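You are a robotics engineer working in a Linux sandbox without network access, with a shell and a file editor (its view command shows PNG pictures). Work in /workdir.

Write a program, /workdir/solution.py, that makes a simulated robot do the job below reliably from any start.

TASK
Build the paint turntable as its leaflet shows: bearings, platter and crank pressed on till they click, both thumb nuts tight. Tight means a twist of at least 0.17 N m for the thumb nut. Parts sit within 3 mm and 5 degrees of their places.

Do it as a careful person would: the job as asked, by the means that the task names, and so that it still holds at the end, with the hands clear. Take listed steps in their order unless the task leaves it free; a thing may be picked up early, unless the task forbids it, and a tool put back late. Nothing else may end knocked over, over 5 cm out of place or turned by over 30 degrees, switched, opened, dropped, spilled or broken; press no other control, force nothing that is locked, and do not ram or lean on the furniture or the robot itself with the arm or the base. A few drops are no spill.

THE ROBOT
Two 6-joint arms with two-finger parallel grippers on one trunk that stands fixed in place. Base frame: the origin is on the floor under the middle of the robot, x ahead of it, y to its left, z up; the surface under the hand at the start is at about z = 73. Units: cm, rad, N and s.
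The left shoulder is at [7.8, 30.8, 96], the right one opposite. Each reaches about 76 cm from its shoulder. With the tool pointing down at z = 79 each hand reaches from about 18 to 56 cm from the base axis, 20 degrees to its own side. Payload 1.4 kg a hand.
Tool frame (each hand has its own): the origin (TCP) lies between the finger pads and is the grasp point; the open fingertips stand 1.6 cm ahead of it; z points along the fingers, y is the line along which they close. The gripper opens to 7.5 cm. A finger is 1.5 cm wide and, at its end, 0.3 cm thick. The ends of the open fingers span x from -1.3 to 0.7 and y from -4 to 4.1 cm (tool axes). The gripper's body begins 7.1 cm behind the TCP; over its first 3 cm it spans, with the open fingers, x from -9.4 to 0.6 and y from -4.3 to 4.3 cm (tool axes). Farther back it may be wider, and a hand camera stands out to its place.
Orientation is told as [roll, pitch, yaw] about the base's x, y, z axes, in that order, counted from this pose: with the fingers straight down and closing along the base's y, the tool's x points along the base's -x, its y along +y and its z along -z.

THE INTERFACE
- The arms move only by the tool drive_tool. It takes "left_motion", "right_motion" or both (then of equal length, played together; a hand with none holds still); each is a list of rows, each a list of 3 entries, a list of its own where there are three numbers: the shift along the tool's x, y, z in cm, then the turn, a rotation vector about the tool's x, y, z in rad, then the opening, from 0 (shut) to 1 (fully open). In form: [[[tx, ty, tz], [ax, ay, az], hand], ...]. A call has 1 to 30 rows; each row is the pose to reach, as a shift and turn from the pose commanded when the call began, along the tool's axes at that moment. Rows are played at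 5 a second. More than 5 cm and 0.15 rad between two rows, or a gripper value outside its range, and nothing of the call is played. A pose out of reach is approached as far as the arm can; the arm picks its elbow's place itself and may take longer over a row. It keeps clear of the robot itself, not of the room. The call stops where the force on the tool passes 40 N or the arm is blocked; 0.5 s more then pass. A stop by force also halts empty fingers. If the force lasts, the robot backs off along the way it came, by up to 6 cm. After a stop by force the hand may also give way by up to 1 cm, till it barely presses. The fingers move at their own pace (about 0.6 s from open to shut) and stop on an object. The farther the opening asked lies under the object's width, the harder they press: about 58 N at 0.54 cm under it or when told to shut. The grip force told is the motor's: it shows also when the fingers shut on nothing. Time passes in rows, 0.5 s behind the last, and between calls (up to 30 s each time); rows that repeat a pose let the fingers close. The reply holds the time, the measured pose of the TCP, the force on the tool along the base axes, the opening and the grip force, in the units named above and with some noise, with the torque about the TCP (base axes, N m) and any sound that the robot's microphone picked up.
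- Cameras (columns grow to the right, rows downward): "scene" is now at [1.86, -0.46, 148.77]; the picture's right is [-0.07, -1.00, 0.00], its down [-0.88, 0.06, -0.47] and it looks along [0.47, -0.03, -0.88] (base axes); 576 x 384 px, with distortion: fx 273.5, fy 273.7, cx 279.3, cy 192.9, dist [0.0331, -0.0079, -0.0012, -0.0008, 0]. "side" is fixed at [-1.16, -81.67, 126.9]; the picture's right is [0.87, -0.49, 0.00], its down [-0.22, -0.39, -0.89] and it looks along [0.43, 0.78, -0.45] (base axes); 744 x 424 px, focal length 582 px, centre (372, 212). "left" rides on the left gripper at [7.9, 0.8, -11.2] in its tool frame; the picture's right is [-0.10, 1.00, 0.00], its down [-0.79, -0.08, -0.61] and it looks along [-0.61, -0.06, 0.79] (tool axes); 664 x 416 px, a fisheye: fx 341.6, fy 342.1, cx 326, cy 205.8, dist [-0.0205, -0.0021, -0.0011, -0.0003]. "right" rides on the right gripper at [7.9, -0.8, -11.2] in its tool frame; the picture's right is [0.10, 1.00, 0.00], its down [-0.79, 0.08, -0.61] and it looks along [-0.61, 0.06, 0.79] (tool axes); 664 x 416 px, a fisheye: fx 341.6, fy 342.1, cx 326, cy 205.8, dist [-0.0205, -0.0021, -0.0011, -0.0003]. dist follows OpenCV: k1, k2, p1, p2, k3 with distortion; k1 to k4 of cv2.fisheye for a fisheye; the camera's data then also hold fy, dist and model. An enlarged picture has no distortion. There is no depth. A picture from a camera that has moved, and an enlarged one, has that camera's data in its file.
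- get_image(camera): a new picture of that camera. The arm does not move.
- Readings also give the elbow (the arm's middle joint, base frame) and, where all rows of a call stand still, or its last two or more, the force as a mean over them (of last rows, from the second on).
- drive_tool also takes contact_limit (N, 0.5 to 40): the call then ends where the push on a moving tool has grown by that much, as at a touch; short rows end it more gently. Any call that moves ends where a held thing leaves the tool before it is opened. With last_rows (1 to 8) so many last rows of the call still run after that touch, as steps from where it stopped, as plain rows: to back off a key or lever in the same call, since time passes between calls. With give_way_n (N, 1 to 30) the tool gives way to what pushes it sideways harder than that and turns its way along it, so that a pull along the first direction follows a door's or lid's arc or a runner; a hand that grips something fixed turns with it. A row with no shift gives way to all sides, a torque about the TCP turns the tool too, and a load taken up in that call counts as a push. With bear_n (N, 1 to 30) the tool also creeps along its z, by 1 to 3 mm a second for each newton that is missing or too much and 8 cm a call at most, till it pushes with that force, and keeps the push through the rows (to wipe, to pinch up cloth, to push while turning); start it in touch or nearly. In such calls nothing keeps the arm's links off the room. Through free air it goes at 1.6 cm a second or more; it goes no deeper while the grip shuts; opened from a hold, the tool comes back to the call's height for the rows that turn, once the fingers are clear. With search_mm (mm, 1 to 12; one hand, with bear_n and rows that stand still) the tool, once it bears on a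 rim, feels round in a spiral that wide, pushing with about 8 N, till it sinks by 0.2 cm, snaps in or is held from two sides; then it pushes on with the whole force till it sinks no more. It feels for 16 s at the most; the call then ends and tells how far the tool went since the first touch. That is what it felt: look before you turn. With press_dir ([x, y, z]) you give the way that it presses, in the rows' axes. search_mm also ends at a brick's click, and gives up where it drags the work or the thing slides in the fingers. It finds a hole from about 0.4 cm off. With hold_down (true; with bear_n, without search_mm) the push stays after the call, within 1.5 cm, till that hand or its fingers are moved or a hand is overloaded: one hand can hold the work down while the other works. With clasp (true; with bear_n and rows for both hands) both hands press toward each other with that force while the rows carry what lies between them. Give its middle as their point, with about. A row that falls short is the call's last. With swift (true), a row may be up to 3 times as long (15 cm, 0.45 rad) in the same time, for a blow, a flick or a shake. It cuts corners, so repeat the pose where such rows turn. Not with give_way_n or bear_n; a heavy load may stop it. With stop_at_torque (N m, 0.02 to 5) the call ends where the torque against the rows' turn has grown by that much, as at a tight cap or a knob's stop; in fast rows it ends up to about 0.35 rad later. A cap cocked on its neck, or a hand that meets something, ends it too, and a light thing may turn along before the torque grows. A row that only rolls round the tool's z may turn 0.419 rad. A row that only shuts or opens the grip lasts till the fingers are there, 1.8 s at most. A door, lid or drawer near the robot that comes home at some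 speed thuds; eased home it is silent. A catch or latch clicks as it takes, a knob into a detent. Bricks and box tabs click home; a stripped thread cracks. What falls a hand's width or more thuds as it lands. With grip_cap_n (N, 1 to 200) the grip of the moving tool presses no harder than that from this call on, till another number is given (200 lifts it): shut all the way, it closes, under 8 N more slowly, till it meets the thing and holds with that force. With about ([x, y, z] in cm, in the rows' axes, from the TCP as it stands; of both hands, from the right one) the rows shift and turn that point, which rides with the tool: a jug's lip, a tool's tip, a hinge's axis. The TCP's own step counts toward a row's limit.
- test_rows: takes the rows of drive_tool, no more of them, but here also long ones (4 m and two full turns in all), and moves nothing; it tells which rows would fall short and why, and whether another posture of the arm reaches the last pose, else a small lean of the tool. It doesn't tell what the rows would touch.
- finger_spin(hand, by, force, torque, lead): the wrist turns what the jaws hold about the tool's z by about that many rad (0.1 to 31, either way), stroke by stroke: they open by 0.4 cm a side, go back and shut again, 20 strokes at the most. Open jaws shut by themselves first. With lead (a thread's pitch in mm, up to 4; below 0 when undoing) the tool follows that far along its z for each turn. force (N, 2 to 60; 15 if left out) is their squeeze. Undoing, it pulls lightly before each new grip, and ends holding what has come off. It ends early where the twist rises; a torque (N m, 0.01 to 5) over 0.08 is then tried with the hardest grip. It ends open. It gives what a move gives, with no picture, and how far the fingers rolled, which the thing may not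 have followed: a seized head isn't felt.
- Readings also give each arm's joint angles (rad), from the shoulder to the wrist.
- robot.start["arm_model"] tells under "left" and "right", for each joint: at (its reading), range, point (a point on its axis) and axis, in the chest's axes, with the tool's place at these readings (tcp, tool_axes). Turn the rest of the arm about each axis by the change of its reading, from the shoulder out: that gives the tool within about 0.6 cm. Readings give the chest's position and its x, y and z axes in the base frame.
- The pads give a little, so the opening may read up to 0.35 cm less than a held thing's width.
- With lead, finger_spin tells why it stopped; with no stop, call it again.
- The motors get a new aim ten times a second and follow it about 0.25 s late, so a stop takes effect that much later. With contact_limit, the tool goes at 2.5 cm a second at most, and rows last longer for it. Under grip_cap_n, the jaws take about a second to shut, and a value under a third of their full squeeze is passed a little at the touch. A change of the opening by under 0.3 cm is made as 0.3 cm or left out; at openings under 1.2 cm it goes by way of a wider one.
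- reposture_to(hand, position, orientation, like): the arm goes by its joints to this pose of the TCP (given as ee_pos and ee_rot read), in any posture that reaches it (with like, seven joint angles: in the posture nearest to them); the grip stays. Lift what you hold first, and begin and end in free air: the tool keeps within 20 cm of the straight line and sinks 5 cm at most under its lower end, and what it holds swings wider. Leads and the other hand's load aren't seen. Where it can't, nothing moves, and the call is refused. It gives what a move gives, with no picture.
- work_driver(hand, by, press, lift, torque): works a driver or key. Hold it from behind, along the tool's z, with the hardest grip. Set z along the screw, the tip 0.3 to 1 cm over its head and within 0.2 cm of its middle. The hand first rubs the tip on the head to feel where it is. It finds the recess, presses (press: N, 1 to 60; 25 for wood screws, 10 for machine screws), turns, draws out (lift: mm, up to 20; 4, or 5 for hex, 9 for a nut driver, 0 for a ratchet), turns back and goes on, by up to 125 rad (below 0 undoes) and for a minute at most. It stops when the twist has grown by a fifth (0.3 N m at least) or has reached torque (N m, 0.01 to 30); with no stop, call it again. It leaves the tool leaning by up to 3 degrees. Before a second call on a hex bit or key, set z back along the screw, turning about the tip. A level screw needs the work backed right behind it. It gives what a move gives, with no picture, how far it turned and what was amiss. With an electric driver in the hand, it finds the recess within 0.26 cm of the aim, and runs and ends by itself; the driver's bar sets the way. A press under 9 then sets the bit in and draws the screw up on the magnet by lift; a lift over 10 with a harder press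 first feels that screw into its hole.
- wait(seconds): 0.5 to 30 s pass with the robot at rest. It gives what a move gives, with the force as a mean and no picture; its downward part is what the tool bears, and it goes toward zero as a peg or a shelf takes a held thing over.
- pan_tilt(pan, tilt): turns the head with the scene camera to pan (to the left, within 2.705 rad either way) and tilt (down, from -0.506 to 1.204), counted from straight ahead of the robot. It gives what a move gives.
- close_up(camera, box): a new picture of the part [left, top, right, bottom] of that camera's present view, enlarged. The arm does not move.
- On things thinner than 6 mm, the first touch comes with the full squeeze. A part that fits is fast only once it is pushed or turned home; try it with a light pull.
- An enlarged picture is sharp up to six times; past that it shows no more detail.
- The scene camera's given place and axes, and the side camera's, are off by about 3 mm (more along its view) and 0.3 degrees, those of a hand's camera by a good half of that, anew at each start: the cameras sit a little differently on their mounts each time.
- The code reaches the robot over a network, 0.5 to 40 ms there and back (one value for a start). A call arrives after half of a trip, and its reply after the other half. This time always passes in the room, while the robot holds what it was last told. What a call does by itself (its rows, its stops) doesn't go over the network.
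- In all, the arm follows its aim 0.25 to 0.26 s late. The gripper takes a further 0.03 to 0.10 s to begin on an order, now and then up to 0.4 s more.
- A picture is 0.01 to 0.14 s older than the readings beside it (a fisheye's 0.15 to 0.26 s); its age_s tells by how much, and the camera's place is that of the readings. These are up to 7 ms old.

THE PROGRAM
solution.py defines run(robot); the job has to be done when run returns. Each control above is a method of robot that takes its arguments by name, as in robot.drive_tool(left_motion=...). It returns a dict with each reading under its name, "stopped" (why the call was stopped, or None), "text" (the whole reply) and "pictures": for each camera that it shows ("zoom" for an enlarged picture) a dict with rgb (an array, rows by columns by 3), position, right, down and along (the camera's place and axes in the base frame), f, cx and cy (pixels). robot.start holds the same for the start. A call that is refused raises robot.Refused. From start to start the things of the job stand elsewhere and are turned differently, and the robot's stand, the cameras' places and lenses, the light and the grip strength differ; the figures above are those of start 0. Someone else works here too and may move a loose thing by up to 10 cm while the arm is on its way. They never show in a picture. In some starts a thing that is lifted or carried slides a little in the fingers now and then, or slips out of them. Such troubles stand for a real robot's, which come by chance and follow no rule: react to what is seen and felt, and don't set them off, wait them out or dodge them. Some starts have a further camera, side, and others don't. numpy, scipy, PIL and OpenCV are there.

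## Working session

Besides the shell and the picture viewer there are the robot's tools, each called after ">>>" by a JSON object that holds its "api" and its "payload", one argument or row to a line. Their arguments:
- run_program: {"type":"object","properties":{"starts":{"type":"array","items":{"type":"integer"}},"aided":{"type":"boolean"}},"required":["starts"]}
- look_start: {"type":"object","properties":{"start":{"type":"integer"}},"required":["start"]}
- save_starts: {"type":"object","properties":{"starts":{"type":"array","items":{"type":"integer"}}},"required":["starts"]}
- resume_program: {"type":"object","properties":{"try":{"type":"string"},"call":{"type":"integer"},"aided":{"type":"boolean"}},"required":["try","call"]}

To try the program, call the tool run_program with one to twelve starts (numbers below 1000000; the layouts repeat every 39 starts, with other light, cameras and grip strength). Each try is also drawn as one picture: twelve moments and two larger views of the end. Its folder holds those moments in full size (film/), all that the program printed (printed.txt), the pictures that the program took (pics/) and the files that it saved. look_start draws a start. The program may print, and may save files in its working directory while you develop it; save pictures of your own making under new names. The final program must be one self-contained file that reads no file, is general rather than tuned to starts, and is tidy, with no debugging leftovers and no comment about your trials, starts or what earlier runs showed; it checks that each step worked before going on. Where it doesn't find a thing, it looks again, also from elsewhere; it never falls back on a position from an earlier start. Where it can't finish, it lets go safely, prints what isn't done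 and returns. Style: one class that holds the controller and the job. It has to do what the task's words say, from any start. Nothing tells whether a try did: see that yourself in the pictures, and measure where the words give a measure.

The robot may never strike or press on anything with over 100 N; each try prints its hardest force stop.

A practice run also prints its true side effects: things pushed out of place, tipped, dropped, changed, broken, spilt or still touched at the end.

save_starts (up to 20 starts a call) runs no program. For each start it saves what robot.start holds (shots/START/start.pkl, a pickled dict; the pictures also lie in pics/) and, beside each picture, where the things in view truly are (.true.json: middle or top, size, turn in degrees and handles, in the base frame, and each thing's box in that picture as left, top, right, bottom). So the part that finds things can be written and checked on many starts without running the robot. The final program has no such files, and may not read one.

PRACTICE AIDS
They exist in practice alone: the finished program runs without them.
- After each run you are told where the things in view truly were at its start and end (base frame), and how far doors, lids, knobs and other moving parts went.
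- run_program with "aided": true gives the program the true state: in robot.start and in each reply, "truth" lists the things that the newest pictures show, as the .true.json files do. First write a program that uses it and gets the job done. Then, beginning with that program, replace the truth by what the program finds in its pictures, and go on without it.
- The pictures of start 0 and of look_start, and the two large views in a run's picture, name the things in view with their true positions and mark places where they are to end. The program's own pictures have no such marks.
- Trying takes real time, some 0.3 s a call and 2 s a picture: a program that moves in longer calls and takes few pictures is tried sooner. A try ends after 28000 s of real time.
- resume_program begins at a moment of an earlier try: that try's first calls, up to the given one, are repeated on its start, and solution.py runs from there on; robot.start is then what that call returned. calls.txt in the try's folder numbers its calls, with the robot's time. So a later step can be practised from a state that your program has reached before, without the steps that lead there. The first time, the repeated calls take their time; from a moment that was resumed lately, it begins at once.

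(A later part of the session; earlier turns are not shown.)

```bash
cd /workdir && cat src/40_planning.py src/50_control.py
```

```text
# ---------------------------------------------------------------- room for the hand

MARGINS = np.array([0, 0.25, 0.5, 0.75, 1.0, 1.5, 2.0, 3.0])
HOVER = 5.5
TIPS = np.array([[x, y, 1.6] for x in (-0.55, 0.62) for y in (-0.5, 0.5)])


def raised(heights, things):
    """A height map with the (pose, pieces) of things added."""
    heights = heights.copy()
    for place, pieces in things:
        for piece in pieces:
            corners = apply(place, piece)
            cells = cv2.convexHull(np.round((corners[:, 1::-1] - GRID_ORIGIN[::-1]) / CELL * 16).astype(np.int32))
            mask = cv2.fillConvexPoly(np.zeros(GRID_SHAPE, np.uint8), cells, 1, cv2.LINE_8, 4) > 0
            heights[mask] = np.maximum(heights[mask], corners[:, 2].max() - TABLE)
    return heights


def widened(heights):
    """A height map grown by each of the margins; the bare table does not count."""
    heights = np.where(heights > 0, heights, -9).astype(np.float32)
    return np.dstack([cv2.dilate(heights, disc(margin / CELL)) for margin in MARGINS])


def gaps(obstacles, tools, points):
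    """For each tool pose, the distance of each of the hand's points from the obstacles, and its height."""
    points = np.einsum('nij,pj->npi', tools[:, :3, :3], points).astype(np.float32) + tools[:, None, :3, 3]
    heights = points[..., 2] - TABLE
    cells = np.clip(np.round((points[..., :2] - GRID_ORIGIN) / CELL).astype(int), 0, np.array(GRID_SHAPE) - 1)
    near = heights < obstacles[cells[..., 0], cells[..., 1], -1] + MARGINS[-1]
    above = np.maximum(heights[near][:, None] - obstacles[cells[near][:, 0], cells[near][:, 1]], 0)
    distances = np.full(heights.shape, MARGINS[-1])
    distances[near] = np.minimum(np.hypot(above, MARGINS).min(1), MARGINS[-1])
    return distances, heights


def platform_gaps(arm, angles, points):
    """For each set of readings, how much more room the hand has from the robot's platform than the robot demands."""
    tools = forward(arm, angles)[0]
    beyond = (np.einsum('nij,pj->npi', tools[:, :3, :3], points) + tools[:, None, :3, 3] - arm.origin)[..., ::2] - PLATFORM_EDGE
    return (norm(np.maximum(beyond, 0), axis=2) + np.minimum(beyond.max(2), 0) - np.where(points[:, 0] > 2, 1.1, 1.7)).min(1)


def off_table(tools, width):
    """Tool poses raised as far as needed to keep the fingertips off the table."""
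    tools = np.array(tools).reshape(-1, 4, 4)
    lowest = (tools[:, 2, :3] @ (TIPS * [1, width, 1]).T).min(1) + tools[:, 2, 3]
    tools[:, 2, 3] += np.maximum(TABLE + 0.22 - lowest, 0)
    return tools


def rate(arm, tools, opening, obstacles):
    """The cost of each tool pose (infinite if the arm can't take it and rise from it) and its joint angles."""
    costs, angles = np.full(len(tools), np.inf), np.zeros((len(tools), 6))
    wrists = tools[:, :3, 3] - 24 * tools[:, :3, 2] - 4.4 * tools[:, :3, 0]
    chosen = np.flatnonzero((tools[:, 2, 2] < -0.3) & (norm(wrists[:, :2] - arm.points[0, :2], axis=1) < 58))
    if len(chosen):
        angles[chosen], room = solve_joints(arm, tools[chosen], offset=arm.offset)
        chosen, room = chosen[room > 0.05], room[room > 0.05]
    if len(chosen):
        above, room_above = solve_joints(arm, pose(HOVER * UP) @ tools[chosen], angles[chosen], arm.offset)
        points = hand_points(opening)
        spare = np.minimum(platform_gaps(arm, angles[chosen], points[::3]), platform_gaps(arm, above, points[::3]))
        room = np.minimum(np.minimum(room, room_above + 0.03), 0.05 + spare / 5)
        distances, heights = gaps(obstacles, tools[chosen], points)
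        distances = np.where(points[:, 2] < 0.6, np.minimum(distances, np.maximum(heights, 0)), distances)
        costs[chosen] = (0.5 * np.exp(-distances / 0.22).sum(1) + 6 * np.exp(-distances.min(1) / 0.3)
                         + 40 * (distances.min(1) < 0.1) + 4 * np.exp(-room / 0.08) + np.where(room > 0.05, 0, np.inf))
    return costs, angles


def grip_pose(kind, place, heading, tilt):
    """The tool's pose in a part's frame, with the pads on the part and the fingertips no lower than it allows."""
    drop = max((TIPS - PAD) @ [np.sin(tilt), 0, np.cos(tilt)])
    return tool_pose((place, 0, kind.hold.floor + drop), heading, tilt) @ pose(-PAD)


def grips(kind, tilts):
    """All grips of a part as poses in its frame, with their places and tilts."""
    headings = kind.hold.headings or np.arange(24) * 15 * DEG
    choices = np.array([(place, heading, tilt) for place in kind.hold.places for heading in headings for tilt in tilts])
    return np.array([grip_pose(kind, *choice) for choice in choices]), choices


TILTS = np.array([-25, -16, -8, 0, 8, 16, 24, 32, 40, 46]) * DEG


def squared(kind, grip):
    """A part's pose in the tool's frame once the closing pads have centred it and turned it flat against them."""
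    if kind.hold.headings:
        across = grip[:3, np.abs(grip[1, :2]).argmax()]
        across = across * np.sign(across[1])
    else:
        across = np.array([0, 1, 0]) - grip[1, 2] * grip[:3, 2]
    pivot = apply(grip, [kind.hold.places[0], 0, kind.hold.floor + 0.45])
    return pose(pivot * [1, 0, 1], np.cross(across / norm(across), [0, 1, 0])) @ pose(-pivot) @ grip


class Setback(Exception):
    """A step did not work and may be tried again."""


class Builder:
    """Controls both arms and carries out the job."""

    def __init__(self, robot):
        self.robot = robot
        self.arms = [make_arm(name, robot.start) for name in ('right', 'left')]
        self.take_readings(robot.start)
        self.lenses = robot.start['pictures']
        for arm in self.arms:
            arm.mount = inv(self.tool_of(arm)) @ camera_of(self.lenses[arm.name])
        self.base, self.parts, self.clutter, self.bare = None, [], None, None

    # ------------------------------------------------------------ moving

    def take_readings(self, reply):
        self.reply = reply
        for arm in self.arms:
            turn = Rotation.from_euler('xyz', reply[arm.name + '_ee_rot']) * Rotation.from_rotvec((0, np.pi, 0))
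            tool = pose(reply[arm.name + '_ee_pos'] + arm.origin, turn.as_rotvec())
            arm.read = solve_joints(arm, tool, np.array(reply[arm.name + '_joint angles'])[JOINTS])[0][0]
            arm.width = reply[arm.name + '_grip_width']

    def tool_of(self, arm):
        """Where the tool truly is, by the readings and the calibration."""
        return forward(arm, arm.read + arm.offset)[0]

    def speeds_of(self, arm, point):
        """How a point that rides with the tool shifts and turns with each joint."""
        tool, jacobian = forward(arm, arm.read + arm.offset)
        jacobian[:3] += np.cross(jacobian[3:], point - tool[:3, 3], axis=0)
        return jacobian

    def play(self, arm, aims, opening=None, **options):
        """Commands the joint angles of each row in turn."""
        if opening is not None:
            arm.opening = float(np.clip(opening, 0, 7.5))
        for first in range(0, len(aims), 30):
            chunk = np.array(aims[first:first + 30])
            steps = [twist(step) for step in inv(forward(arm, arm.aim)[0]) @ forward(arm, chunk)[0]]
            rows = [[step[:3].tolist(), step[3:].tolist(), arm.opening / 7.5] for step in steps]
            self.take_readings(self.robot.drive_tool(**{arm.name + '_motion': rows}, **options))
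            if self.reply['stopped'] or 'out of reach' in self.reply['text']:
                arm.aim = arm.read.copy()
                raise Setback(f"the {arm.name} arm stopped: {self.reply['stopped'] or 'out of reach'}")
            arm.aim = chunk[-1]

    def paced(self, arm, aims, speed):
        """Rows from the present aim through these aims, easing in and out, with the tool no faster than speed."""
        aims = np.array([arm.aim, *aims])
        tools = forward(arm, aims)[0]
        shifts = norm(np.diff(tools[:, :3, 3], axis=0), axis=1)
        turns = Rotation.from_matrix(tools[1:, :3, :3] @ tools[:-1, :3, :3].transpose(0, 2, 1)).magnitude()
        cost = np.max([shifts / (0.2 * speed), turns / 0.125, np.abs(np.diff(aims, axis=0)).max(1) / 0.2], 0)
        cost = np.r_[0, np.cumsum(cost + 1e-9)]
        count = int(cost[-1] + 1) + (cost[-1] > 1.5)
        steps = np.minimum(1, np.minimum(np.arange(1, count + 1), np.arange(count, 0, -1)) / 2)
        marks = np.cumsum(steps) / steps.sum() * cost[-1]
        return list(np.array([np.interp(marks, cost, joint) for joint in aims.T]).T)

    def follow(self, arm, path, speed, opening=None, free=True):
        """Takes the joints along a path, aiming ahead by what friction and sag hold back; in free air it learns these."""
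        way = np.sign(np.gradient(path, axis=0)) * (np.ptp(path, axis=0) > 0.15 * DEG)
        aims = path + arm.sag + way * arm.friction
        self.play(arm, self.paced(arm, aims, speed) + [aims[-1]], opening)
        if free:
            miss = np.clip(path[-1] - arm.read, -DEG, DEG) * (np.abs(path[-1] - path[len(path) // 2]) > 0.5 * DEG)
            arm.sag += 0.4 * miss
            arm.friction += 0.12 * miss * way[-1]

    def path_through(self, arm, tools):
        path, room = solve_joints(arm, tools, arm.read, arm.offset)
        if room[1:].min() < -0.03:
            raise Setback(f'a pose lies beyond the {arm.name} arm')
        return path

    def glide(self, arm, tool, speed=8.0, opening=None, free=True):
        """Moves the tool along a straight line."""
        self.follow(arm, self.path_through(arm, between(self.tool_of(arm), tool, 7)), speed, opening, free)

    def rise(self, arm, height=HOVER, speed=10.0):
        self.glide(arm, lifted(self.tool_of(arm), height), speed, free=False)

    def relax(self, arm, opening=None, rows=1):
        """Aims at where the arm is, so that it presses on nothing."""
        self.play(arm, self.paced(arm, [arm.read + arm.sag], 12) + [arm.read + arm.sag] * rows, opening)

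    def obstacles(self, without=()):
        things = [(part.place, part.kind.bulk) for part in [self.base, *self.parts]
                  if part and not any(part is other for other in [*without, *(arm.held for arm in self.arms)])]
        return widened(raised(self.clutter, things))

    def travel(self, arm, goal, opening=None):
        """Goes by the joints to a pose, arching over what stands in between; the other arm makes room first."""
        for other in self.arms:
            if other is not arm and np.abs(other.read - PARK).max() > 0.1 and goal is not PARK:
                self.travel(other, PARK)
        shares = np.linspace(0, 1, 31)[:, None]
        path = straight = arm.read + shares * (goal - arm.read)
        if self.clutter is not None:
            points, obstacles, best = hand_points(max(arm.width, opening or 0)), self.obstacles(), -np.inf
            if arm.held:
                points = np.vstack([points, apply(arm.grip, skin(arm.held.kind.bulk, 1.0))])
            for lift, fold in ((0, 0), (0.06, 0), (0.12, 0.03), (0.2, 0.05), (0.2, 0.2), (0.32, 0.1), (0.45, 0.3)):
                arch = straight + np.sin(np.pi * shares) ** 0.6 * [0, -lift, fold, 0, 0, 0]
                distances, heights = gaps(obstacles, forward(arm, arch + arm.offset)[0], points)
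                room = np.minimum(np.minimum(distances, heights - 1).min(1), 2.5 + 3 * platform_gaps(arm, arch, points))
                spare = (room - np.minimum(2.5, np.minimum(room[0] + 8 * shares, room[-1] + 8 - 8 * shares)[:, 0]))[1:-1].min()
                if spare > best + 0.05:
                    path, best = arch, spare
                if spare > -0.1:
                    break
        self.follow(arm, path, 20, opening)

    def nudge(self, arm, point, target, turn=None, lever=1, tolerance=0.03):
        """Brings a point of the tool over a target by short pulses of the wrist, which its friction turns into fine steps.

        Over means on the arc along which the shoulder alone lowers it. turn is a wanted turn about the vertical,
        which counts as a shift at the end of lever.
        """
        first, joints = self.tool_of(arm), [3, 4] if turn is None else [3, 4, 5]
        wanted = before = None
        for _ in range(8):
            tool = self.tool_of(arm)
            now = apply(tool, point)
            speeds = self.speeds_of(arm, now)
            onto_level = np.c_[np.eye(2), -speeds[:2, 1] / speeds[2, 1]]
            error, effect = onto_level @ (target - now), onto_level @ speeds[:3, joints]
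            if turn is not None:
                error = np.r_[error, lever * (turn - twist(tool @ inv(first))[5])]
                effect = np.vstack([effect, lever * speeds[5, joints]])
            if wanted is not None:
                gone = np.linalg.solve(effect, before - error)
                arm.breakaway[joints] += np.clip(np.sign(wanted) * (wanted - gone), -0.15 * DEG, 0.15 * DEG) * (wanted != 0)
                arm.breakaway = np.clip(arm.breakaway, arm.friction, arm.friction + 1.2 * DEG)
            if norm(error) < tolerance:
                return
            wanted, before = np.linalg.solve(effect, error), error
            wanted *= np.abs(wanted) * norm(effect, axis=0) > 0.4 * tolerance
            pulse, centre = np.zeros(6), arm.read + arm.sag
            pulse[joints] = np.sign(wanted) * (arm.breakaway[joints] + np.minimum(np.abs(wanted) / 0.45, 2.2 * DEG))
            lead_in = self.paced(arm, [centre], 12) if np.abs(arm.aim - centre)[:3].max() > 0.4 * DEG else []
            self.play(arm, lead_in + [centre + pulse, centre + np.pad(wanted, (3, 3 - len(joints)))])

    def pushing(self, arm, point, force):
        """The aim with which the arm, staying where it is, pushes down at a point with this force."""
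        deflection = -force * self.speeds_of(arm, point)[2] / STIFFNESS
        return arm.read + arm.sag + deflection + np.clip(deflection, -arm.friction, arm.friction)

    def lower(self, arm, depth, force=0.0):
        """Lowers the tool by the shoulder alone, which leaves the wrist as it was set."""
        speeds = self.speeds_of(arm, self.tool_of(arm)[:3, 3])[2, 1]
        aim = arm.read + arm.sag
        aim[1] += np.sign(-speeds) * arm.friction[1] - depth / speeds - force * speeds / STIFFNESS[1]
        self.play(arm, self.paced(arm, [aim], 3) + [aim])

    # ------------------------------------------------------------ looking

    def look(self, arm, point, radius):
        """An enlarged picture from the hand's camera of what lies within radius of a point."""
        lens, camera = self.lenses[arm.name], self.tool_of(arm) @ arm.mount
        ray = apply(inv(camera), point)
        middle = [lens['cx'], lens['cy']] + lens['f'] * np.arctan2(norm(ray[:2]), ray[2]) * ray[:2] / norm(ray[:2])
        size = np.array(lens['rgb'].shape[1::-1])
        half = int(np.clip(lens['f'] * np.arctan2(radius, norm(ray)), 56, 195))
        middle = np.clip(middle, half, size - half).astype(int)
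        reply = self.robot.close_up(camera=arm.name, box=[int(edge) for edge in (*(middle - half), *(middle + half))])
        return make_view(reply['pictures']['zoom'], camera)

    def in_the_way(self, arm, view, part):
        """The fingers, and the other parts that stand between the camera and a part."""
        middle, camera = apply(part.place, part.kind.middle), view.camera[:3, 3]
        nearer = [other for other in self.parts if other is not part and other.seat is None and other is not arm.held
                  and (apply(other.place, other.kind.middle) - middle) @ (camera - middle) > 0
                  and norm(other.place[:3, 3] - middle) < 8]
        return [(self.tool_of(arm), fingers(arm.width))] + [(other.place, other.kind.bulk) for other in nearer]

    def fitted(self, *kinds):
        return [part for part in self.parts if part.seat is not None and any(part.kind is kind for kind in kinds or KIT)]

    def assembly(self, gears=()):
        """The patches of the base, its bearings and sleeves and these of its gears, with what may hide them."""
        def solids(parts):
            return [apply(part.seat, piece) for part in parts for piece in part.kind.bulk]

        patches = [patch(each.pieces, each.tone, each.behind + solids(self.fitted())) for each in BASE.patches]
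        for part in self.fitted(BEARING, SLEEVE) + list(gears):
            others = [other for other in self.fitted() if other is not part and other.kind is not BEARING]
            patches += [patch([apply(part.seat, piece) for piece in each.pieces], each.tone, POSTS + solids(others))
                        for each in part.kind.patches[:2]]
        return patches

    def set_base(self, place):
        self.base.place = level(place)
        self.base.place[2, 3] = TABLE + 1.6
        for part in self.parts:
            if part.seat is not None:
                part.place = self.base.place @ part.seat

    def scene_view(self, pan, tilt):
        """A sharp picture of the table from the head, with both arms out of the way."""
        for arm in self.arms:
            if np.abs(arm.read - PARK).max() > 0.1:
                self.travel(arm, PARK)
        self.take_readings(self.robot.pan_tilt(pan=pan, tilt=tilt))
        x, y = int(self.lenses['scene']['cx']), int(self.lenses['scene']['cy'])
        boxes = [[x + left, y + top, x + left + 150, y + top + 100] for top in (-97, -3) for left in (-210, -75, 60)]
        return mosaic([self.robot.close_up(camera='scene', box=box)['pictures']['zoom'] for box in boxes])

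    def survey(self, pan=-0.12, tilt=1.04):
        """Finds the base, the loose parts and the clutter anew."""
        view = self.scene_view(pan, tilt)
        tones, wanted = against_table(view), list(KIT)
        self.parts = [part for part in self.parts if part.seat is not None or any(part is arm.held for arm in self.arms)]
        for part in self.parts:
            wanted.pop([kind is part.kind for kind in wanted].index(True))
        if self.base:
            wanted.pop(0)
        known = [(part.place, part.kind.bulk) for part in [self.base, *self.parts] if part]
        for part in find_kit(view, tones, wanted, known):
            known.append((part.place, part.kind.bulk))
            part.seat = None
            if part.kind is BASE:
                self.base = part
                self.set_base(part.place)
            else:
                self.parts.append(part)
        self.clutter, self.bare = clutter_map(view, tones, known)

    def calibrate(self, arm):
        """Finds the camera's seat from the fingers, and the joints' offsets from several views of the base."""
        centre, obstacles, seen = self.base.place[:3, 3], self.obstacles(), []
        bearing = np.arctan2(*(centre - arm.points[0])[1::-1])
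        ray, prior = np.array([-np.sin(0.35), 0, np.cos(0.35)]), self.base.place
        for swing, tip in ((0, 0), (-0.8, 0.15), (0, 0.55), (0.8, 0.15)):
            choices = np.array([(distance, tilt, share) for distance in (25, 29, 34, 40, 48)
                                for tilt in np.arange(6) * 0.15 for share in (1, 0.6, 0.3)])
            tools = np.array([tool_pose(centre, bearing + swing * share, tilt) @ pose(-arm.mount[:3, 3] - distance * ray)
                              for distance, tilt, share in choices])
            angles, room = solve_joints(arm, tools, offset=arm.offset)
            distances, heights = gaps(obstacles, tools, hand_points(7.5))
            costs = choices[:, 0] / 10 + 2 * np.abs(choices[:, 1] - tip) - 2 * choices[:, 2]
            costs[(room < 0.1) | (heights.min(1) < 8.5) | (distances.min(1) < 3)] = np.inf
            if np.isinf(costs.min()):
                continue
            self.travel(arm, angles[costs.argmin()], 7.5)
            tool = self.tool_of(arm)
            if not seen:
                match = fit(self.look(arm, tool[:3, 3], 5.5), [tool], [patch(fingers(arm.width), DARK)], 0.6,
                            [0.2, 0.2, 0.2, 0.003, 0.003, 0.003])
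                if match.score > 0.35:
                    arm.mount = inv(match.place) @ tool @ arm.mount
            view = self.look(arm, centre, 14)
            turns = (0,) if seen else (0, -0.05, 0.05, -0.1, 0.1)
            match = fit(view, [self.base.place @ spin(turn) for turn in turns], self.assembly(), 4,
                        [2, 2, 2, 0.06, 0.06, 0.06], [(tool, fingers(arm.width))])
            if match.score > 0.3:
                seen.append((arm.read.copy(), inv(tool) @ match.place))
                arm.offset, place = joint_offsets(arm, seen, prior)
                self.set_base(place)
        if len(seen) < 2:
            raise Setback(f'the {arm.name} camera does not find the base')
        arm.origin += prior[:3, 3] - place[:3, 3]
        self.set_base(pose(prior[:3, 3] - place[:3, 3]) @ place)
        arm.calibrated = True
```

```bash
cd /workdir && cat src/60_handling.py src/70_fitting.py dev/wrap.py dev/x3.py mk.sh lg.sh sub.py
```

```text
    # ------------------------------------------------------------ choosing grips

    def opening_for(self, kind):
        return min(kind.hold.width + 1.8, 7.5)

    def pick_options(self, part, arm, tilts):
        """The grips of a part where it lies: poses in the world, choices, costs and joint angles."""
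        kind = part.kind
        holds, choices = grips(kind, tilts)
        opening = self.opening_for(kind)
        tools = off_table((part.place if kind.hold.headings else swung(part.place)) @ holds, opening)
        costs, angles = rate(arm, tools, opening, self.obstacles([part]))
        return SimpleNamespace(tools=tools, holds=holds, choices=choices, costs=costs + np.abs(choices[:, 0]) * (kind is COVER),
                               angles=angles)

    def place_costs(self, part, arm, goal, pick, obstacles):
        """For each grip, the cost of the best way to hold the part at its goal."""
        kind = part.kind
        width = kind.hold.width + 1
        if kind is COVER:
            return rate(arm, lifted(goal, 0.3) @ pick.holds, width, obstacles)[0]
        tilts = np.unique(pick.choices[:, 2])
        holds = np.array([spin(turn) @ grip_pose(kind, kind.hold.places[0], (kind.hold.headings or [0])[0], tilt)
                          for tilt in tilts for turn in np.arange(24) * 15 * DEG])
        costs = rate(arm, lifted(goal, 0.3) @ holds, width, obstacles)[0].reshape(len(tilts), -1).min(1)
        return costs[np.searchsorted(tilts, pick.choices[:, 2])]

    def plan(self, part, goal, arms):
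        """The cheapest arm and grip that take a part straight to its goal."""
        best, obstacles = None, self.obstacles([part])
        for arm in arms:
            pick = self.pick_options(part, arm, TILTS)
            if np.isfinite(pick.costs.min()):
                costs = pick.costs + self.place_costs(part, arm, goal, pick, obstacles) + (pick.choices[:, 2] / 0.3) ** 2
                costs += 0.3 * norm(pick.angles - arm.read, axis=1) + 2 * (not arm.calibrated)
                k = costs.argmin()
                if best is None or costs[k] < best.cost:
                    best = SimpleNamespace(arm=arm, cost=costs[k], tool=pick.tools[k], choice=pick.choices[k])
        return best

    # ------------------------------------------------------------ picking up

    def see_part(self, arm, part, reach):
        """Measures a loose part with the hand's camera. Returns whether it is there."""
        kind = part.kind
        middle = apply(part.place, kind.middle)
        view = self.look(arm, middle, norm(np.ptp(kind.corners, axis=0)) / 2 + reach)
        guesses = [part.place]
        if kind in GEARS and reach > 1:
            guesses += [part.place @ spin(kind.period * share) for share in (1 / 3, 2 / 3)]
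        tip = 0.1 if kind in GEARS + [CRANK] or lean(part.place) > 0.1 else 0.02
        spread = [0.7, 0.7, 0.5 if kind in GEARS + [CRANK] else 0.2, tip, tip, 0.1]
        match = fit(view, guesses, kind.patches, reach, spread, self.in_the_way(arm, view, part))
        if match.score > 0.3:
            part.place = match.place
        return match.score > 0.3

    def see_grip(self, arm, view, slack):
        """Measures how the held part sits in the hand; slack, up to 1, is how much of a slide to allow for."""
        tool, kind = self.tool_of(arm), arm.held.kind
        spread = np.array([0.3, 0.1, 0.3, 0.005, 0.05, 0.01] if kind is COVER else [0.3, 0.3, 0.3, 0.06, 0.06, 0.08])
        match = fit(view, [tool @ arm.grip], kind.patches, 0.4 + 0.6 * slack, slack * spread, [(tool, fingers(arm.width))])
        if match.score < 0.2:
            raise Setback(f'the {kind.name} is not seen in the hand')
        arm.grip = inv(tool) @ match.place

    def check_hold(self, arm):
        if abs(arm.width - arm.held.kind.hold.width) > 0.45:
            raise Setback(f'the {arm.held.kind.name} is not in the fingers')

    def pick(self, arm, part, tool):
        """Takes a part with the tool at this pose, corrected by what the hand's camera shows on the way."""
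        kind, opening = part.kind, self.opening_for(part.kind)
        frame = (lambda: part.place) if kind.hold.headings else (lambda: swung(part.place))
        hold = inv(frame()) @ tool
        self.travel(arm, solve_joints(arm, lifted(tool, HOVER), offset=arm.offset)[0][0], opening)
        for reach, height in ((2.5, 1.6), (0.6, 0)):
            if not self.see_part(arm, part, reach):
                raise Setback(f'the {kind.name} is not where it was')
            tool = off_table(frame() @ hold, opening)[0]
            if norm((tool - self.tool_of(arm))[:2, 3]) > 0.5:
                self.glide(arm, pose((*(tool - self.tool_of(arm))[:2, 3], 0)) @ self.tool_of(arm))
            self.glide(arm, lifted(tool, height), 5)
        miss = apply(tool, PAD) - apply(self.tool_of(arm), PAD)
        if norm(miss[:2]) > 0.12 or miss[2] < -0.1:
            self.nudge(arm, PAD, apply(tool, PAD), tolerance=0.08)
            miss = apply(tool, PAD) - apply(self.tool_of(arm), PAD)
            if miss[2] < -0.1:
                self.lower(arm, -miss[2])
        self.relax(arm, 0, 3)
        arm.held, arm.grip = part, inv(self.tool_of(arm)) @ part.place
        self.check_hold(arm)
        arm.grip = squared(kind, arm.grip)
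        self.rise(arm)
        self.check_hold(arm)
        middle = apply(self.tool_of(arm) @ arm.grip, kind.middle)
        self.see_grip(arm, self.look(arm, middle, norm(np.ptp(kind.corners, axis=0)) / 2 + 0.4), 1)

    def let_go(self, arm, spare=1.0):
        self.relax(arm)
        self.relax(arm, arm.width + spare, 2)
        part, arm.held = arm.held, None
        part.place = self.tool_of(arm) @ arm.grip

    # ------------------------------------------------------------ putting in place

    def see_base(self, arm, view, guess, reach, spread):
        """Measures the base, and how the gears on it are turned."""
        tool = self.tool_of(arm)
        blockers = [(tool, fingers(arm.width))] + ([(tool @ arm.grip, arm.held.kind.bulk)] if arm.held else [])
        match, gears = fit(view, [guess], self.assembly(), reach, spread, blockers), []
        for gear in [] if self.fitted(COVER) else self.fitted(*GEARS):
            if norm(gear.place[:2, 3] - tool[:2, 3]) > 9:
                continue
            turns = [match.place @ gear.seat @ spin(gear.kind.period * share) for share in (0, 0.25, 0.5, 0.75)]
            teeth = fit(view, turns, gear.kind.patches, 0.4, [0.2, 0.2, 0.05, 0.01, 0.01, 0.1], blockers)
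            if teeth.score > 0.3 and teeth.count > 50:
                gear.seat = pose(gear.seat[:3, 3]) @ spin(heading(inv(match.place) @ teeth.place))
                gears.append(gear)
        if gears:
            match = fit(view, [match.place], self.assembly(gears), 0.4, spread, blockers)
        if match.score < 0.25:
            raise Setback('the base is not where it was')
        self.set_base(match.place)
        return match.place

    def look_at_work(self, arm):
        return self.look(arm, apply(self.tool_of(arm), PAD + [1.5, 0, 1]), 12 if arm.held and arm.held.kind is COVER else 7.5)

    def observe(self, arm, base, roughly=False):
        """Measures the held part and the base in one picture. Returns the base's pose and the part's pose on it."""
        self.check_hold(arm)
        view = self.look_at_work(arm)
        self.see_grip(arm, view, 0.6 if roughly else 0.2)
        reach, spread = (1.5, [0.5, 0.5, 0.3, 0.01, 0.01, 0.02]) if roughly else (0.5, [0.12, 0.12, 0.1, 0.005, 0.005, 0.005])
        base = self.see_base(arm, view, base, reach, spread)
        return base, inv(base) @ self.tool_of(arm) @ arm.grip

    def wanted_turn(self, kind, angle):
        """How far a part with this heading on the base has to turn to go on; None if that does not matter."""
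        if kind is COVER:
            return wrap(-angle)
        if kind in GEARS[1:]:
            neighbour, = self.fitted(GEARS[GEARS.index(kind) - 1])
            return wrap((0.5 - heading(neighbour.seat) / neighbour.kind.period) * kind.period - angle, kind.period)
        return None

    def carry_to(self, arm, step):
        """Brings the held part over its seat, turned as suits the arm and its camera best."""
        kind = step.kind
        turns = [0] if kind is COVER else np.arange(36) * 10 * DEG
        tools = np.array([self.base.place @ step.seat @ spin(turn) @ inv(arm.grip) for turn in turns])
        costs, angles = rate(arm, pose(0.3 * UP) @ tools, kind.hold.width + 1, self.obstacles())
        over = pose((step.entry + 2.3 - step.seat[2, 3]) * UP) @ tools
        costs[solve_joints(arm, over, angles, arm.offset)[1] < 0.03] = np.inf
        k = np.argmin(costs + 0.2 * norm(angles - arm.read, axis=1) + 1.5 * (tools[:, :3, 1] @ self.base.place[:3, 1]) ** 2)
        if np.isinf(costs[k]):
            raise Setback(f'the {kind.name} does not reach its place in this grip')
        self.travel(arm, solve_joints(arm, over[k], angles[k], arm.offset)[0][0])

    def line_up(self, arm, step):
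        """Sets the held part just over the mouth of its seat, by the camera. Returns what was seen there last."""
        kind, base = step.kind, self.base.place
        gap = 0.55 if kind in GEARS[1:] + [COVER] else 0.35
        for attempt in range(8):
            base, local = self.observe(arm, base, attempt == 0)
            now, turn = base @ local, self.wanted_turn(kind, heading(local))
            mouth = base @ pose((step.seat[0, 3], 0, step.entry)) @ spin(heading(local) + (turn or 0))
            arc = self.speeds_of(arm, now[:3, 3])[:3, 1]
            arc /= arc[2]
            above = now[2, 3] - mouth[2, 3]
            miss = norm(mouth[:3, 3] + above * arc - now[:3, 3])
            turn_miss = abs(turn or 0) * (9 if kind is COVER else 1)
            if abs(above - gap - 0.1) > 0.3 or miss > 0.45 or turn_miss > 0.3 or lean(local) > (0.02 if kind is COVER else 0.04):
                self.glide(arm, pose(gap * arc) @ mouth @ inv(arm.grip), 4)
                turn = turn and wrap(heading(mouth) - heading(self.tool_of(arm) @ arm.grip))
            elif max(miss, turn_miss) < 0.05 + 0.008 * attempt:
                break
            self.nudge(arm, arm.grip[:3, 3], mouth[:3, 3], turn, 9 if kind is COVER else 1)
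        return base, inv(base) @ self.tool_of(arm) @ arm.grip

    def heard(self, sound):
        return sound in self.reply['text']

    def sink(self, arm, base, step, height, turn=0.0):
        """Takes the held part down along its seat's axis."""
        now = inv(base) @ self.tool_of(arm) @ arm.grip
        goal = base @ pose((step.seat[0, 3], 0, height)) @ spin(0 if step.kind is COVER else heading(now) + turn)
        self.glide(arm, goal @ inv(arm.grip), 3, free=False)

    def enter(self, arm, step):
        """Starts the held part on its seat. Returns the base's pose and the part's pose on it."""
        for _ in range(5):
            base, local = self.line_up(arm, step)
            self.lower(arm, local[2, 3] - step.entry + 0.1, 1.0)
            for turn in (0, 0.08, -0.16)[:3 if step.kind in GEARS else 1]:
                self.sink(arm, base, step, max(step.entry - 0.9, step.seat[2, 3] - 0.15), turn)
                base, local = self.observe(arm, base)
                if local[2, 3] < step.entry - 0.4:
                    return base, local
            self.rise(arm, 1.2, 4)
        raise Setback(f'the {step.kind.name} does not go on')

    def push(self, arm, point, force):
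        aim = self.pushing(arm, apply(self.tool_of(arm), point), force)
        self.play(arm, self.paced(arm, [aim], 5) + [aim, aim])

    def push_home(self, arm, point):
        """Presses harder and harder through a point of the tool until something clicks."""
        for force in (9, 15, 21, 27, 33):
            self.push(arm, point, force)
            if self.heard('snap'):
                break
        clicked = self.heard('snap')
        self.relax(arm)
        self.relax(arm)
        return clicked

    def press_bearing(self, arm, part):
        """Presses a bearing that lies in its pocket, with a fingertip on either side of its bore."""
        tool = self.tool_of(arm)
        tip = np.array([np.clip(0.04 - 12 * tool[2, 0], -0.52, 0.6), 0, 1.6])
        for _ in range(3):
            self.glide(arm, pose(apply(part.place, [0, 0, 1.5]) - apply(tool, tip)) @ tool, 5)
            self.relax(arm, 1.6)
            base = self.see_base(arm, self.look_at_work(arm), self.base.place, 0.6, [0.2, 0.2, 0.2, 0.01, 0.01, 0.01])
            top = apply(base @ part.seat, [0, 0, 0.9])
            arc = self.speeds_of(arm, top)[:3, 1]
            self.glide(arm, pose(top + 0.35 * arc / arc[2] - apply(tool, tip)) @ tool, 4)
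            self.nudge(arm, tip, top, tolerance=0.06)
            self.lower(arm, (apply(self.tool_of(arm), tip) - top)[2] + 0.05, 3)
            if self.push_home(arm, tip):
                return
        raise Setback('the bearing does not click')


# ======================= dev wrapper =======================
import pickle, os, sys, time, traceback, functools
np.set_printoptions(precision=2, suppress=True, linewidth=200)
_LOG = open('log.txt', 'w'); _S = SimpleNamespace(calls=0, clock=0, depth=0, b=None, pic=0, view=None, truth=None)
def log(*a): print(f'[{_S.calls:4d} {_S.clock:6.1f}] ' + ' ' * _S.depth + ' '.join(str(x) for x in a), file=_LOG, flush=True)
class _Robot:
    def __init__(s, r): s.r = r; s.start = r.start; s.Refused = r.Refused
    def __getattr__(s, n):
        f = getattr(s.r, n)
        def g(**k):
            _S.calls += 1; rep = f(**k); _S.clock = rep.get('clock', _S.clock)
            if rep.get('truth'): _S.truth = rep['truth']
            if n != 'close_up':
                extra = [l for l in rep['text'].split('\n') if l.strip() and not l.startswith(('left_', 'right_', 'clock', 'chest', 'head', 'right joints allow', 'left joints allow'))]
                if rep.get('stopped') or extra or n not in ('drive_tool',): log('  >', n, rep.get('stopped'), ' / '.join(extra)[:400])
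            return rep
        return g
def _gam(im): return (255 * (np.clip(im, 0, 255) / 255) ** .8).astype(np.uint8)
_fit = fit
def fit(view, guesses, patches, reach, spread, blockers=()):
    m = _fit(view, guesses, patches, reach, spread, blockers)
    if hasattr(view, 'n'):
        d = twist(inv(guesses[0]) @ m.place)
        log(f'fit pic{view.n} score {m.score:.2f} n {m.count} d(mm) {d[:3]*10} (deg) {d[3:]/DEG} at {m.place[:3,3]} lean {lean(m.place)/DEG:.1f}')
        mask = np.zeros(view.image.shape[:2], np.uint8)
        for pl, pc in blockers: paint(view, pl, pc, mask)
        for p in pixels(view, outline(view, m.place, patches, mask)[0]):
            cv2.circle(view.drawn, tuple(np.round(p * 16).astype(int)), 10, (255, 0, 255), -1, cv2.LINE_AA, 4)
        cv2.imwrite(f'v{view.n:03d}.jpg', view.drawn[..., ::-1])
        view.fits.append(dict(guesses=guesses, reach=reach, spread=spread, blockers=blockers, patches=patches, place=m.place, score=m.score))
        pickle.dump(dict(jpg=view.jpg, camera=view.camera, f=view.f, centre=view.centre, fits=view.fits), open(f'v{view.n:03d}.pkl', 'wb'))
    return m
_look = Builder.look
def _look2(self, arm, point, radius):
    raw = {}; cu = self.robot.close_up
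    class R:
        def close_up(s, **k): r = cu(**k); raw['p'] = r['pictures']['zoom']; return r
    keep = self.robot; self.robot = R()
    try: v = _look(self, arm, point, radius)
    finally: self.robot = keep
    v.n = _S.calls; v.drawn = _gam(v.image); v.fits = []; v.jpg = cv2.imencode('.jpg', raw['p']['rgb'], [1, 97])[1]
    cv2.imwrite(f'v{v.n:03d}.jpg', v.drawn[..., ::-1])
    return v
Builder.look = _look2
def _short(x):
    if isinstance(x, SimpleNamespace): return getattr(x, 'name', None) or getattr(getattr(x, 'kind', None), 'name', None) or ('%s c%.1f %s' % (x.arm.name, x.cost, x.choice * [1, 57.3, 57.3]) if hasattr(x, 'choice') else 'ns')
    if isinstance(x, np.ndarray): return str(x[:3, 3]) if x.shape == (4, 4) else str(x) if x.size < 8 else 'arr'
    if isinstance(x, (list, tuple)): return '[' + ','.join(_short(y) for y in x[:3]) + ']'
    return f'{x:.2f}' if isinstance(x, float) else str(x)[:30]
def _trace(name):
    f = getattr(Builder, name)
    def g(self, *a, **k):
        head = name + '(' + ', '.join(_short(x) for x in a if name not in ('observe', 'sink', 'push', 'push_home') or not isinstance(x, np.ndarray)) + ')'; leaf = name in LEAF; c0 = _S.calls
        if not leaf: log(head)
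        _S.depth += 1
        try: r = f(self, *a, **k)
        except Exception as e:
            log('!!', name, type(e).__name__, e) if not getattr(e, 'told', 0) else None; e.told = 1; raise
        finally: _S.depth -= 1
        tail = ''
        if a and hasattr(a[0], 'read'):
            arm = a[0]; t = self.tool_of(arm)
            tail = (f"tcp {t[:3,3]} " if name in ('glide', 'travel', 'pick') else '') + f"w {arm.width} F {self.reply[arm.name+'_wrist_force']}"
            if name == 'glide': e = twist(inv(a[1]) @ t); tail += f' err(mm) {(t-a[1])[:3,3]*10} deg {e[3:]/DEG}'
            if name == 'nudge': tail += f' pulses {_S.calls-c0} d(mm) {(apply(t,a[1])-a[2])*10} brk {arm.breakaway[3:]/DEG}'
            if name == 'travel': tail += f' q {arm.read/DEG} miss {(arm.read-a[1])/DEG}'
            if name == 'calibrate': tail = f'offset {arm.offset/DEG} mount {arm.mount[:3,3]} origin {arm.origin} base {self.base.place[:3,3]} {heading(self.base.place)/DEG:.1f} fr {arm.friction/DEG} sag {arm.sag/DEG}'
            if arm.held and self.base and name in ('lower', 'line_up', 'observe', 'sink', 'push'):
                base = r[0] if name in ('line_up', 'observe') else getattr(_S, 'base', self.base.place); _S.base = base
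                l = inv(base) @ t @ arm.grip; tail += f' part {l[:3,3]} lean {lean(l)/DEG:.1f} hd {heading(l)/DEG:.1f}'
        if leaf or name in TAIL: log(head if leaf else '=' + name, '' if r is None or name in ('observe', 'line_up') else '-> ' + _short(r), tail)
        return r
    setattr(Builder, name, g)
LEAF = {'glide', 'nudge', 'travel', 'lower', 'plan', 'push', 'sink', 'observe'}
TAIL = {'calibrate', 'pick'}
QUIET = {'take_readings', 'tool_of', 'speeds_of', 'play', 'paced', 'follow', 'path_through', 'obstacles', 'pushing', 'look', 'in_the_way', 'assembly', 'set_base', 'opening_for', 'pick_options', 'place_costs', 'check_hold', 'look_at_work', 'height_in', 'see_grip', 'see_base', 'see_part', 'rise', 'scene_view', 'loose', 'heard', 'fitted', 'wanted_turn', 'relax'}
for _n in list(vars(Builder)):
    if not _n.startswith('_') and _n not in QUIET and callable(getattr(Builder, _n)): _trace(_n)
_KINDS = {k.name: k for k in KIT}
class _P(pickle.Pickler):
    def persistent_id(s, o): return o.name if any(o is k for k in KIT) else None
class _U(pickle.Unpickler):
    def persistent_load(s, n): return _KINDS[n]
def checkpoint(b):
    d = {k: v for k, v in vars(b).items() if k != 'robot'}
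    d['lenses'] = {n: dict(p, rgb=np.zeros(p['rgb'].shape[:2] + (0,), np.uint8)) for n, p in d['lenses'].items()}
    _P(open(f'ck{_S.calls:04d}.pkl', 'wb')).dump(d); log('CHECKPOINT', _S.calls)
def restore(robot, path):
    b = Builder.__new__(Builder); vars(b).update(_U(open(path, 'rb')).load()); b.robot = _Robot(robot); _S.calls = int(path[-8:-4]); return b
def truth(b, name, arm=None):
    r = b.robot.get_image(camera=(arm or b.arms[0]).name)
    for t in r.get('truth') or []:
        if name in t['name']: log('TRUTH', {k: v for k, v in t.items() if k not in ('box', 'size')})
def where(b, arm, base, tag=''):
    t = b.tool_of(arm); l = inv(base) @ t
    log(tag, 'tip', apply(l, [0, 0, 1.6]), 'lean', round(180 - lean(l) / DEG, 1), 'F', b.reply[arm.name + '_wrist_force'], 'T', b.reply[arm.name + '_wrist_torque'], 'w', arm.width, 'aim-read', (arm.aim - arm.read) / DEG)
def side(b, point, r=4.0, cam='side'):
    p = b.lenses[cam]; c = apply(inv(camera_of(p)), point); u = np.array([p['cx'], p['cy']]) + p['f'] * c[:2] / c[2]; h = r * p['f'] / c[2]
    z = b.robot.close_up(camera=cam, box=[int(u[0] - 1.5 * h), int(u[1] - h), int(u[0] + 1.5 * h), int(u[1] + h)])['pictures']['zoom']
    cv2.imwrite(f's{_S.calls:03d}.jpg', _gam(z['rgb'])[..., ::-1])
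def check(b, arm, base, step):
    v = b.look_at_work(arm); keep = arm.grip.copy(), b.base.place.copy()
    b.see_grip(arm, v, 0.2); base = b.see_base(arm, v, base, 0.4, [0.1, 0.1, 0.1, 0.005, 0.005, 0.005])
    l = inv(base) @ b.tool_of(arm) @ arm.grip; d = l[:3, 3] - [step.seat[0, 3], 0, 0]; ray = (inv(base) @ v.camera)[:3, 3] - l[:3, 3]; ray /= norm(ray)
    log('CHECK', step.kind.name, 'off(mm)', d * 10, 'lean', round(lean(l) / DEG, 1), 'hd', round(heading(l) / DEG, 1), 'ray', ray, 'F', b.reply[arm.name + '_wrist_force'])
    return base
def mkstep(kind, x, z, entry): return SimpleNamespace(kind=kind, seat=pose((x, 0, z)), entry=entry)
def fetch0(b, step):
    plans = [(b.plan(p, b.base.place @ step.seat, b.arms), p) for p in b.parts if p.kind is step.kind and p.seat is None]
    plan, part = min([e for e in plans if e[0]], key=lambda e: e[0].cost); arm = plan.arm
    if not arm.calibrated: b.calibrate(arm); plan = b.plan(part, b.base.place @ step.seat, [arm])
    b.pick(arm, part, plan.tool); b.carry_to(arm, step)
    return arm, part
def tour(b, arm, targets, radius=9, dist=19, poses=((0, 0), (-0.9, 0.2), (0.9, 0.2), (0, 0.5), (-1.6, 0), (1.6, 0))):
    """views for measuring: pickles (jpg, camera, f, centre, tool, width)"""
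    out = []; ob = b.obstacles(); ray = np.array([-np.sin(0.3), 0, np.cos(0.3)])
    for c in targets:
        br = np.arctan2(*(c - arm.points[0])[1::-1])
        for sw, tilt in poses:
            for d in (dist, dist + 3, dist + 6, dist + 10):
                t = tool_pose(c, br + sw, tilt) @ pose(-arm.mount[:3, 3] - d * ray); q, room = solve_joints(arm, t, offset=arm.offset); di, h = gaps(ob, t[None], hand_points(7.5))
                if room[0] > .08 and di.min() > 1.5 and h.min() > 4 and platform_gaps(arm, q, hand_points(7.5))[0] > 0.2:
                    b.travel(arm, q[0], 7.5); v = b.look(arm, c, radius)
                    out.append(dict(jpg=v.jpg, camera=v.camera, f=v.f, centre=v.centre, tool=b.tool_of(arm), width=arm.width, target=c)); break
    pickle.dump(dict(views=out, base=b.base.place, parts=[(p.kind.name, p.place, p.seat) for p in b.parts]), open('tour.pkl', 'wb'))
def run(robot):
    b = Builder(_Robot(robot)); b.survey()
    for arm in b.arms[::-1]: b.calibrate(arm)
    checkpoint(b)
    try:
      for step in [mkstep(BEARING, x, -0.5, -0.07) for x in POCKETS] + [mkstep(k, x, -0.5, 0.22) for k, x in zip(GEARS, POCKETS)] + [mkstep(SLEEVE, x, 0, 3.8) for x in STUDS] + [mkstep(COVER, 0, 2.0, 3.95)]:
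        arm, part = fetch0(b, step); checkpoint(b)
        if step.kind is BEARING:
            base, local = b.line_up(arm, step); b.lower(arm, local[2, 3] + 0.2, 1)
        else:
            base, local = b.enter(arm, step); b.sink(arm, base, step, step.seat[2, 3] - 0.1)
        check(b, arm, base, step)
        b.let_go(arm); part.seat = step.seat; b.set_base(b.base.place)
        if step.kind is BEARING: b.rise(arm, 1.2); b.press_bearing(arm, part)
        b.rise(arm); checkpoint(b)
    except Setback as e: print(e)
#!/bin/sh
# mk.sh [dev script]: builds solution.py from src (with the dev wrapper and script if one is given)
cd /workdir
if [ -n "$1" ]; then cat src/[1-8]*.py dev/wrap.py "$1" > solution.py; else cat src/*.py > solution.py; fi
python -m py_compile solution.py
#!/bin/sh
# lg.sh [run dir or ''] [extra exclude pattern] [from call] [to call]
R=${1:-$(ls -d /workdir/runs/* | tail -1)}
grep -v "glide(\|travel(\|nudge(\|fit pic.*score 0\.[4-9]\|let_go\|get_image\|line_up(r\|line_up(l\|${2:-zzzz}" $R/log.txt | awk -v a=${3:-0} -v b=${4:-99999} '{n=substr($0,2,4)+0; if(n>=a&&n<=b) print}' | sed 's/  */ /g; s/\[ /[/g' | cut -c1-170
def sub(p,a,b):
    import glob
    p=glob.glob(f'/workdir/src/{p}*')[0] if p[0].isdigit() else '/workdir/'+p
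    s=open(p).read(); assert a in s,(p,a); open(p,'w').write(s.replace(a,b))
def cut(p,a,b,new):
    """replace from marker a up to (not including) marker b"""
    import glob
    p=glob.glob(f'/workdir/src/{p}*')[0] if p[0].isdigit() else '/workdir/'+p
    s=open(p).read(); i=s.index(a); j=s.index(b,i+1) if b else len(s); open(p,'w').write(s[:i]+new+s[j:])
```

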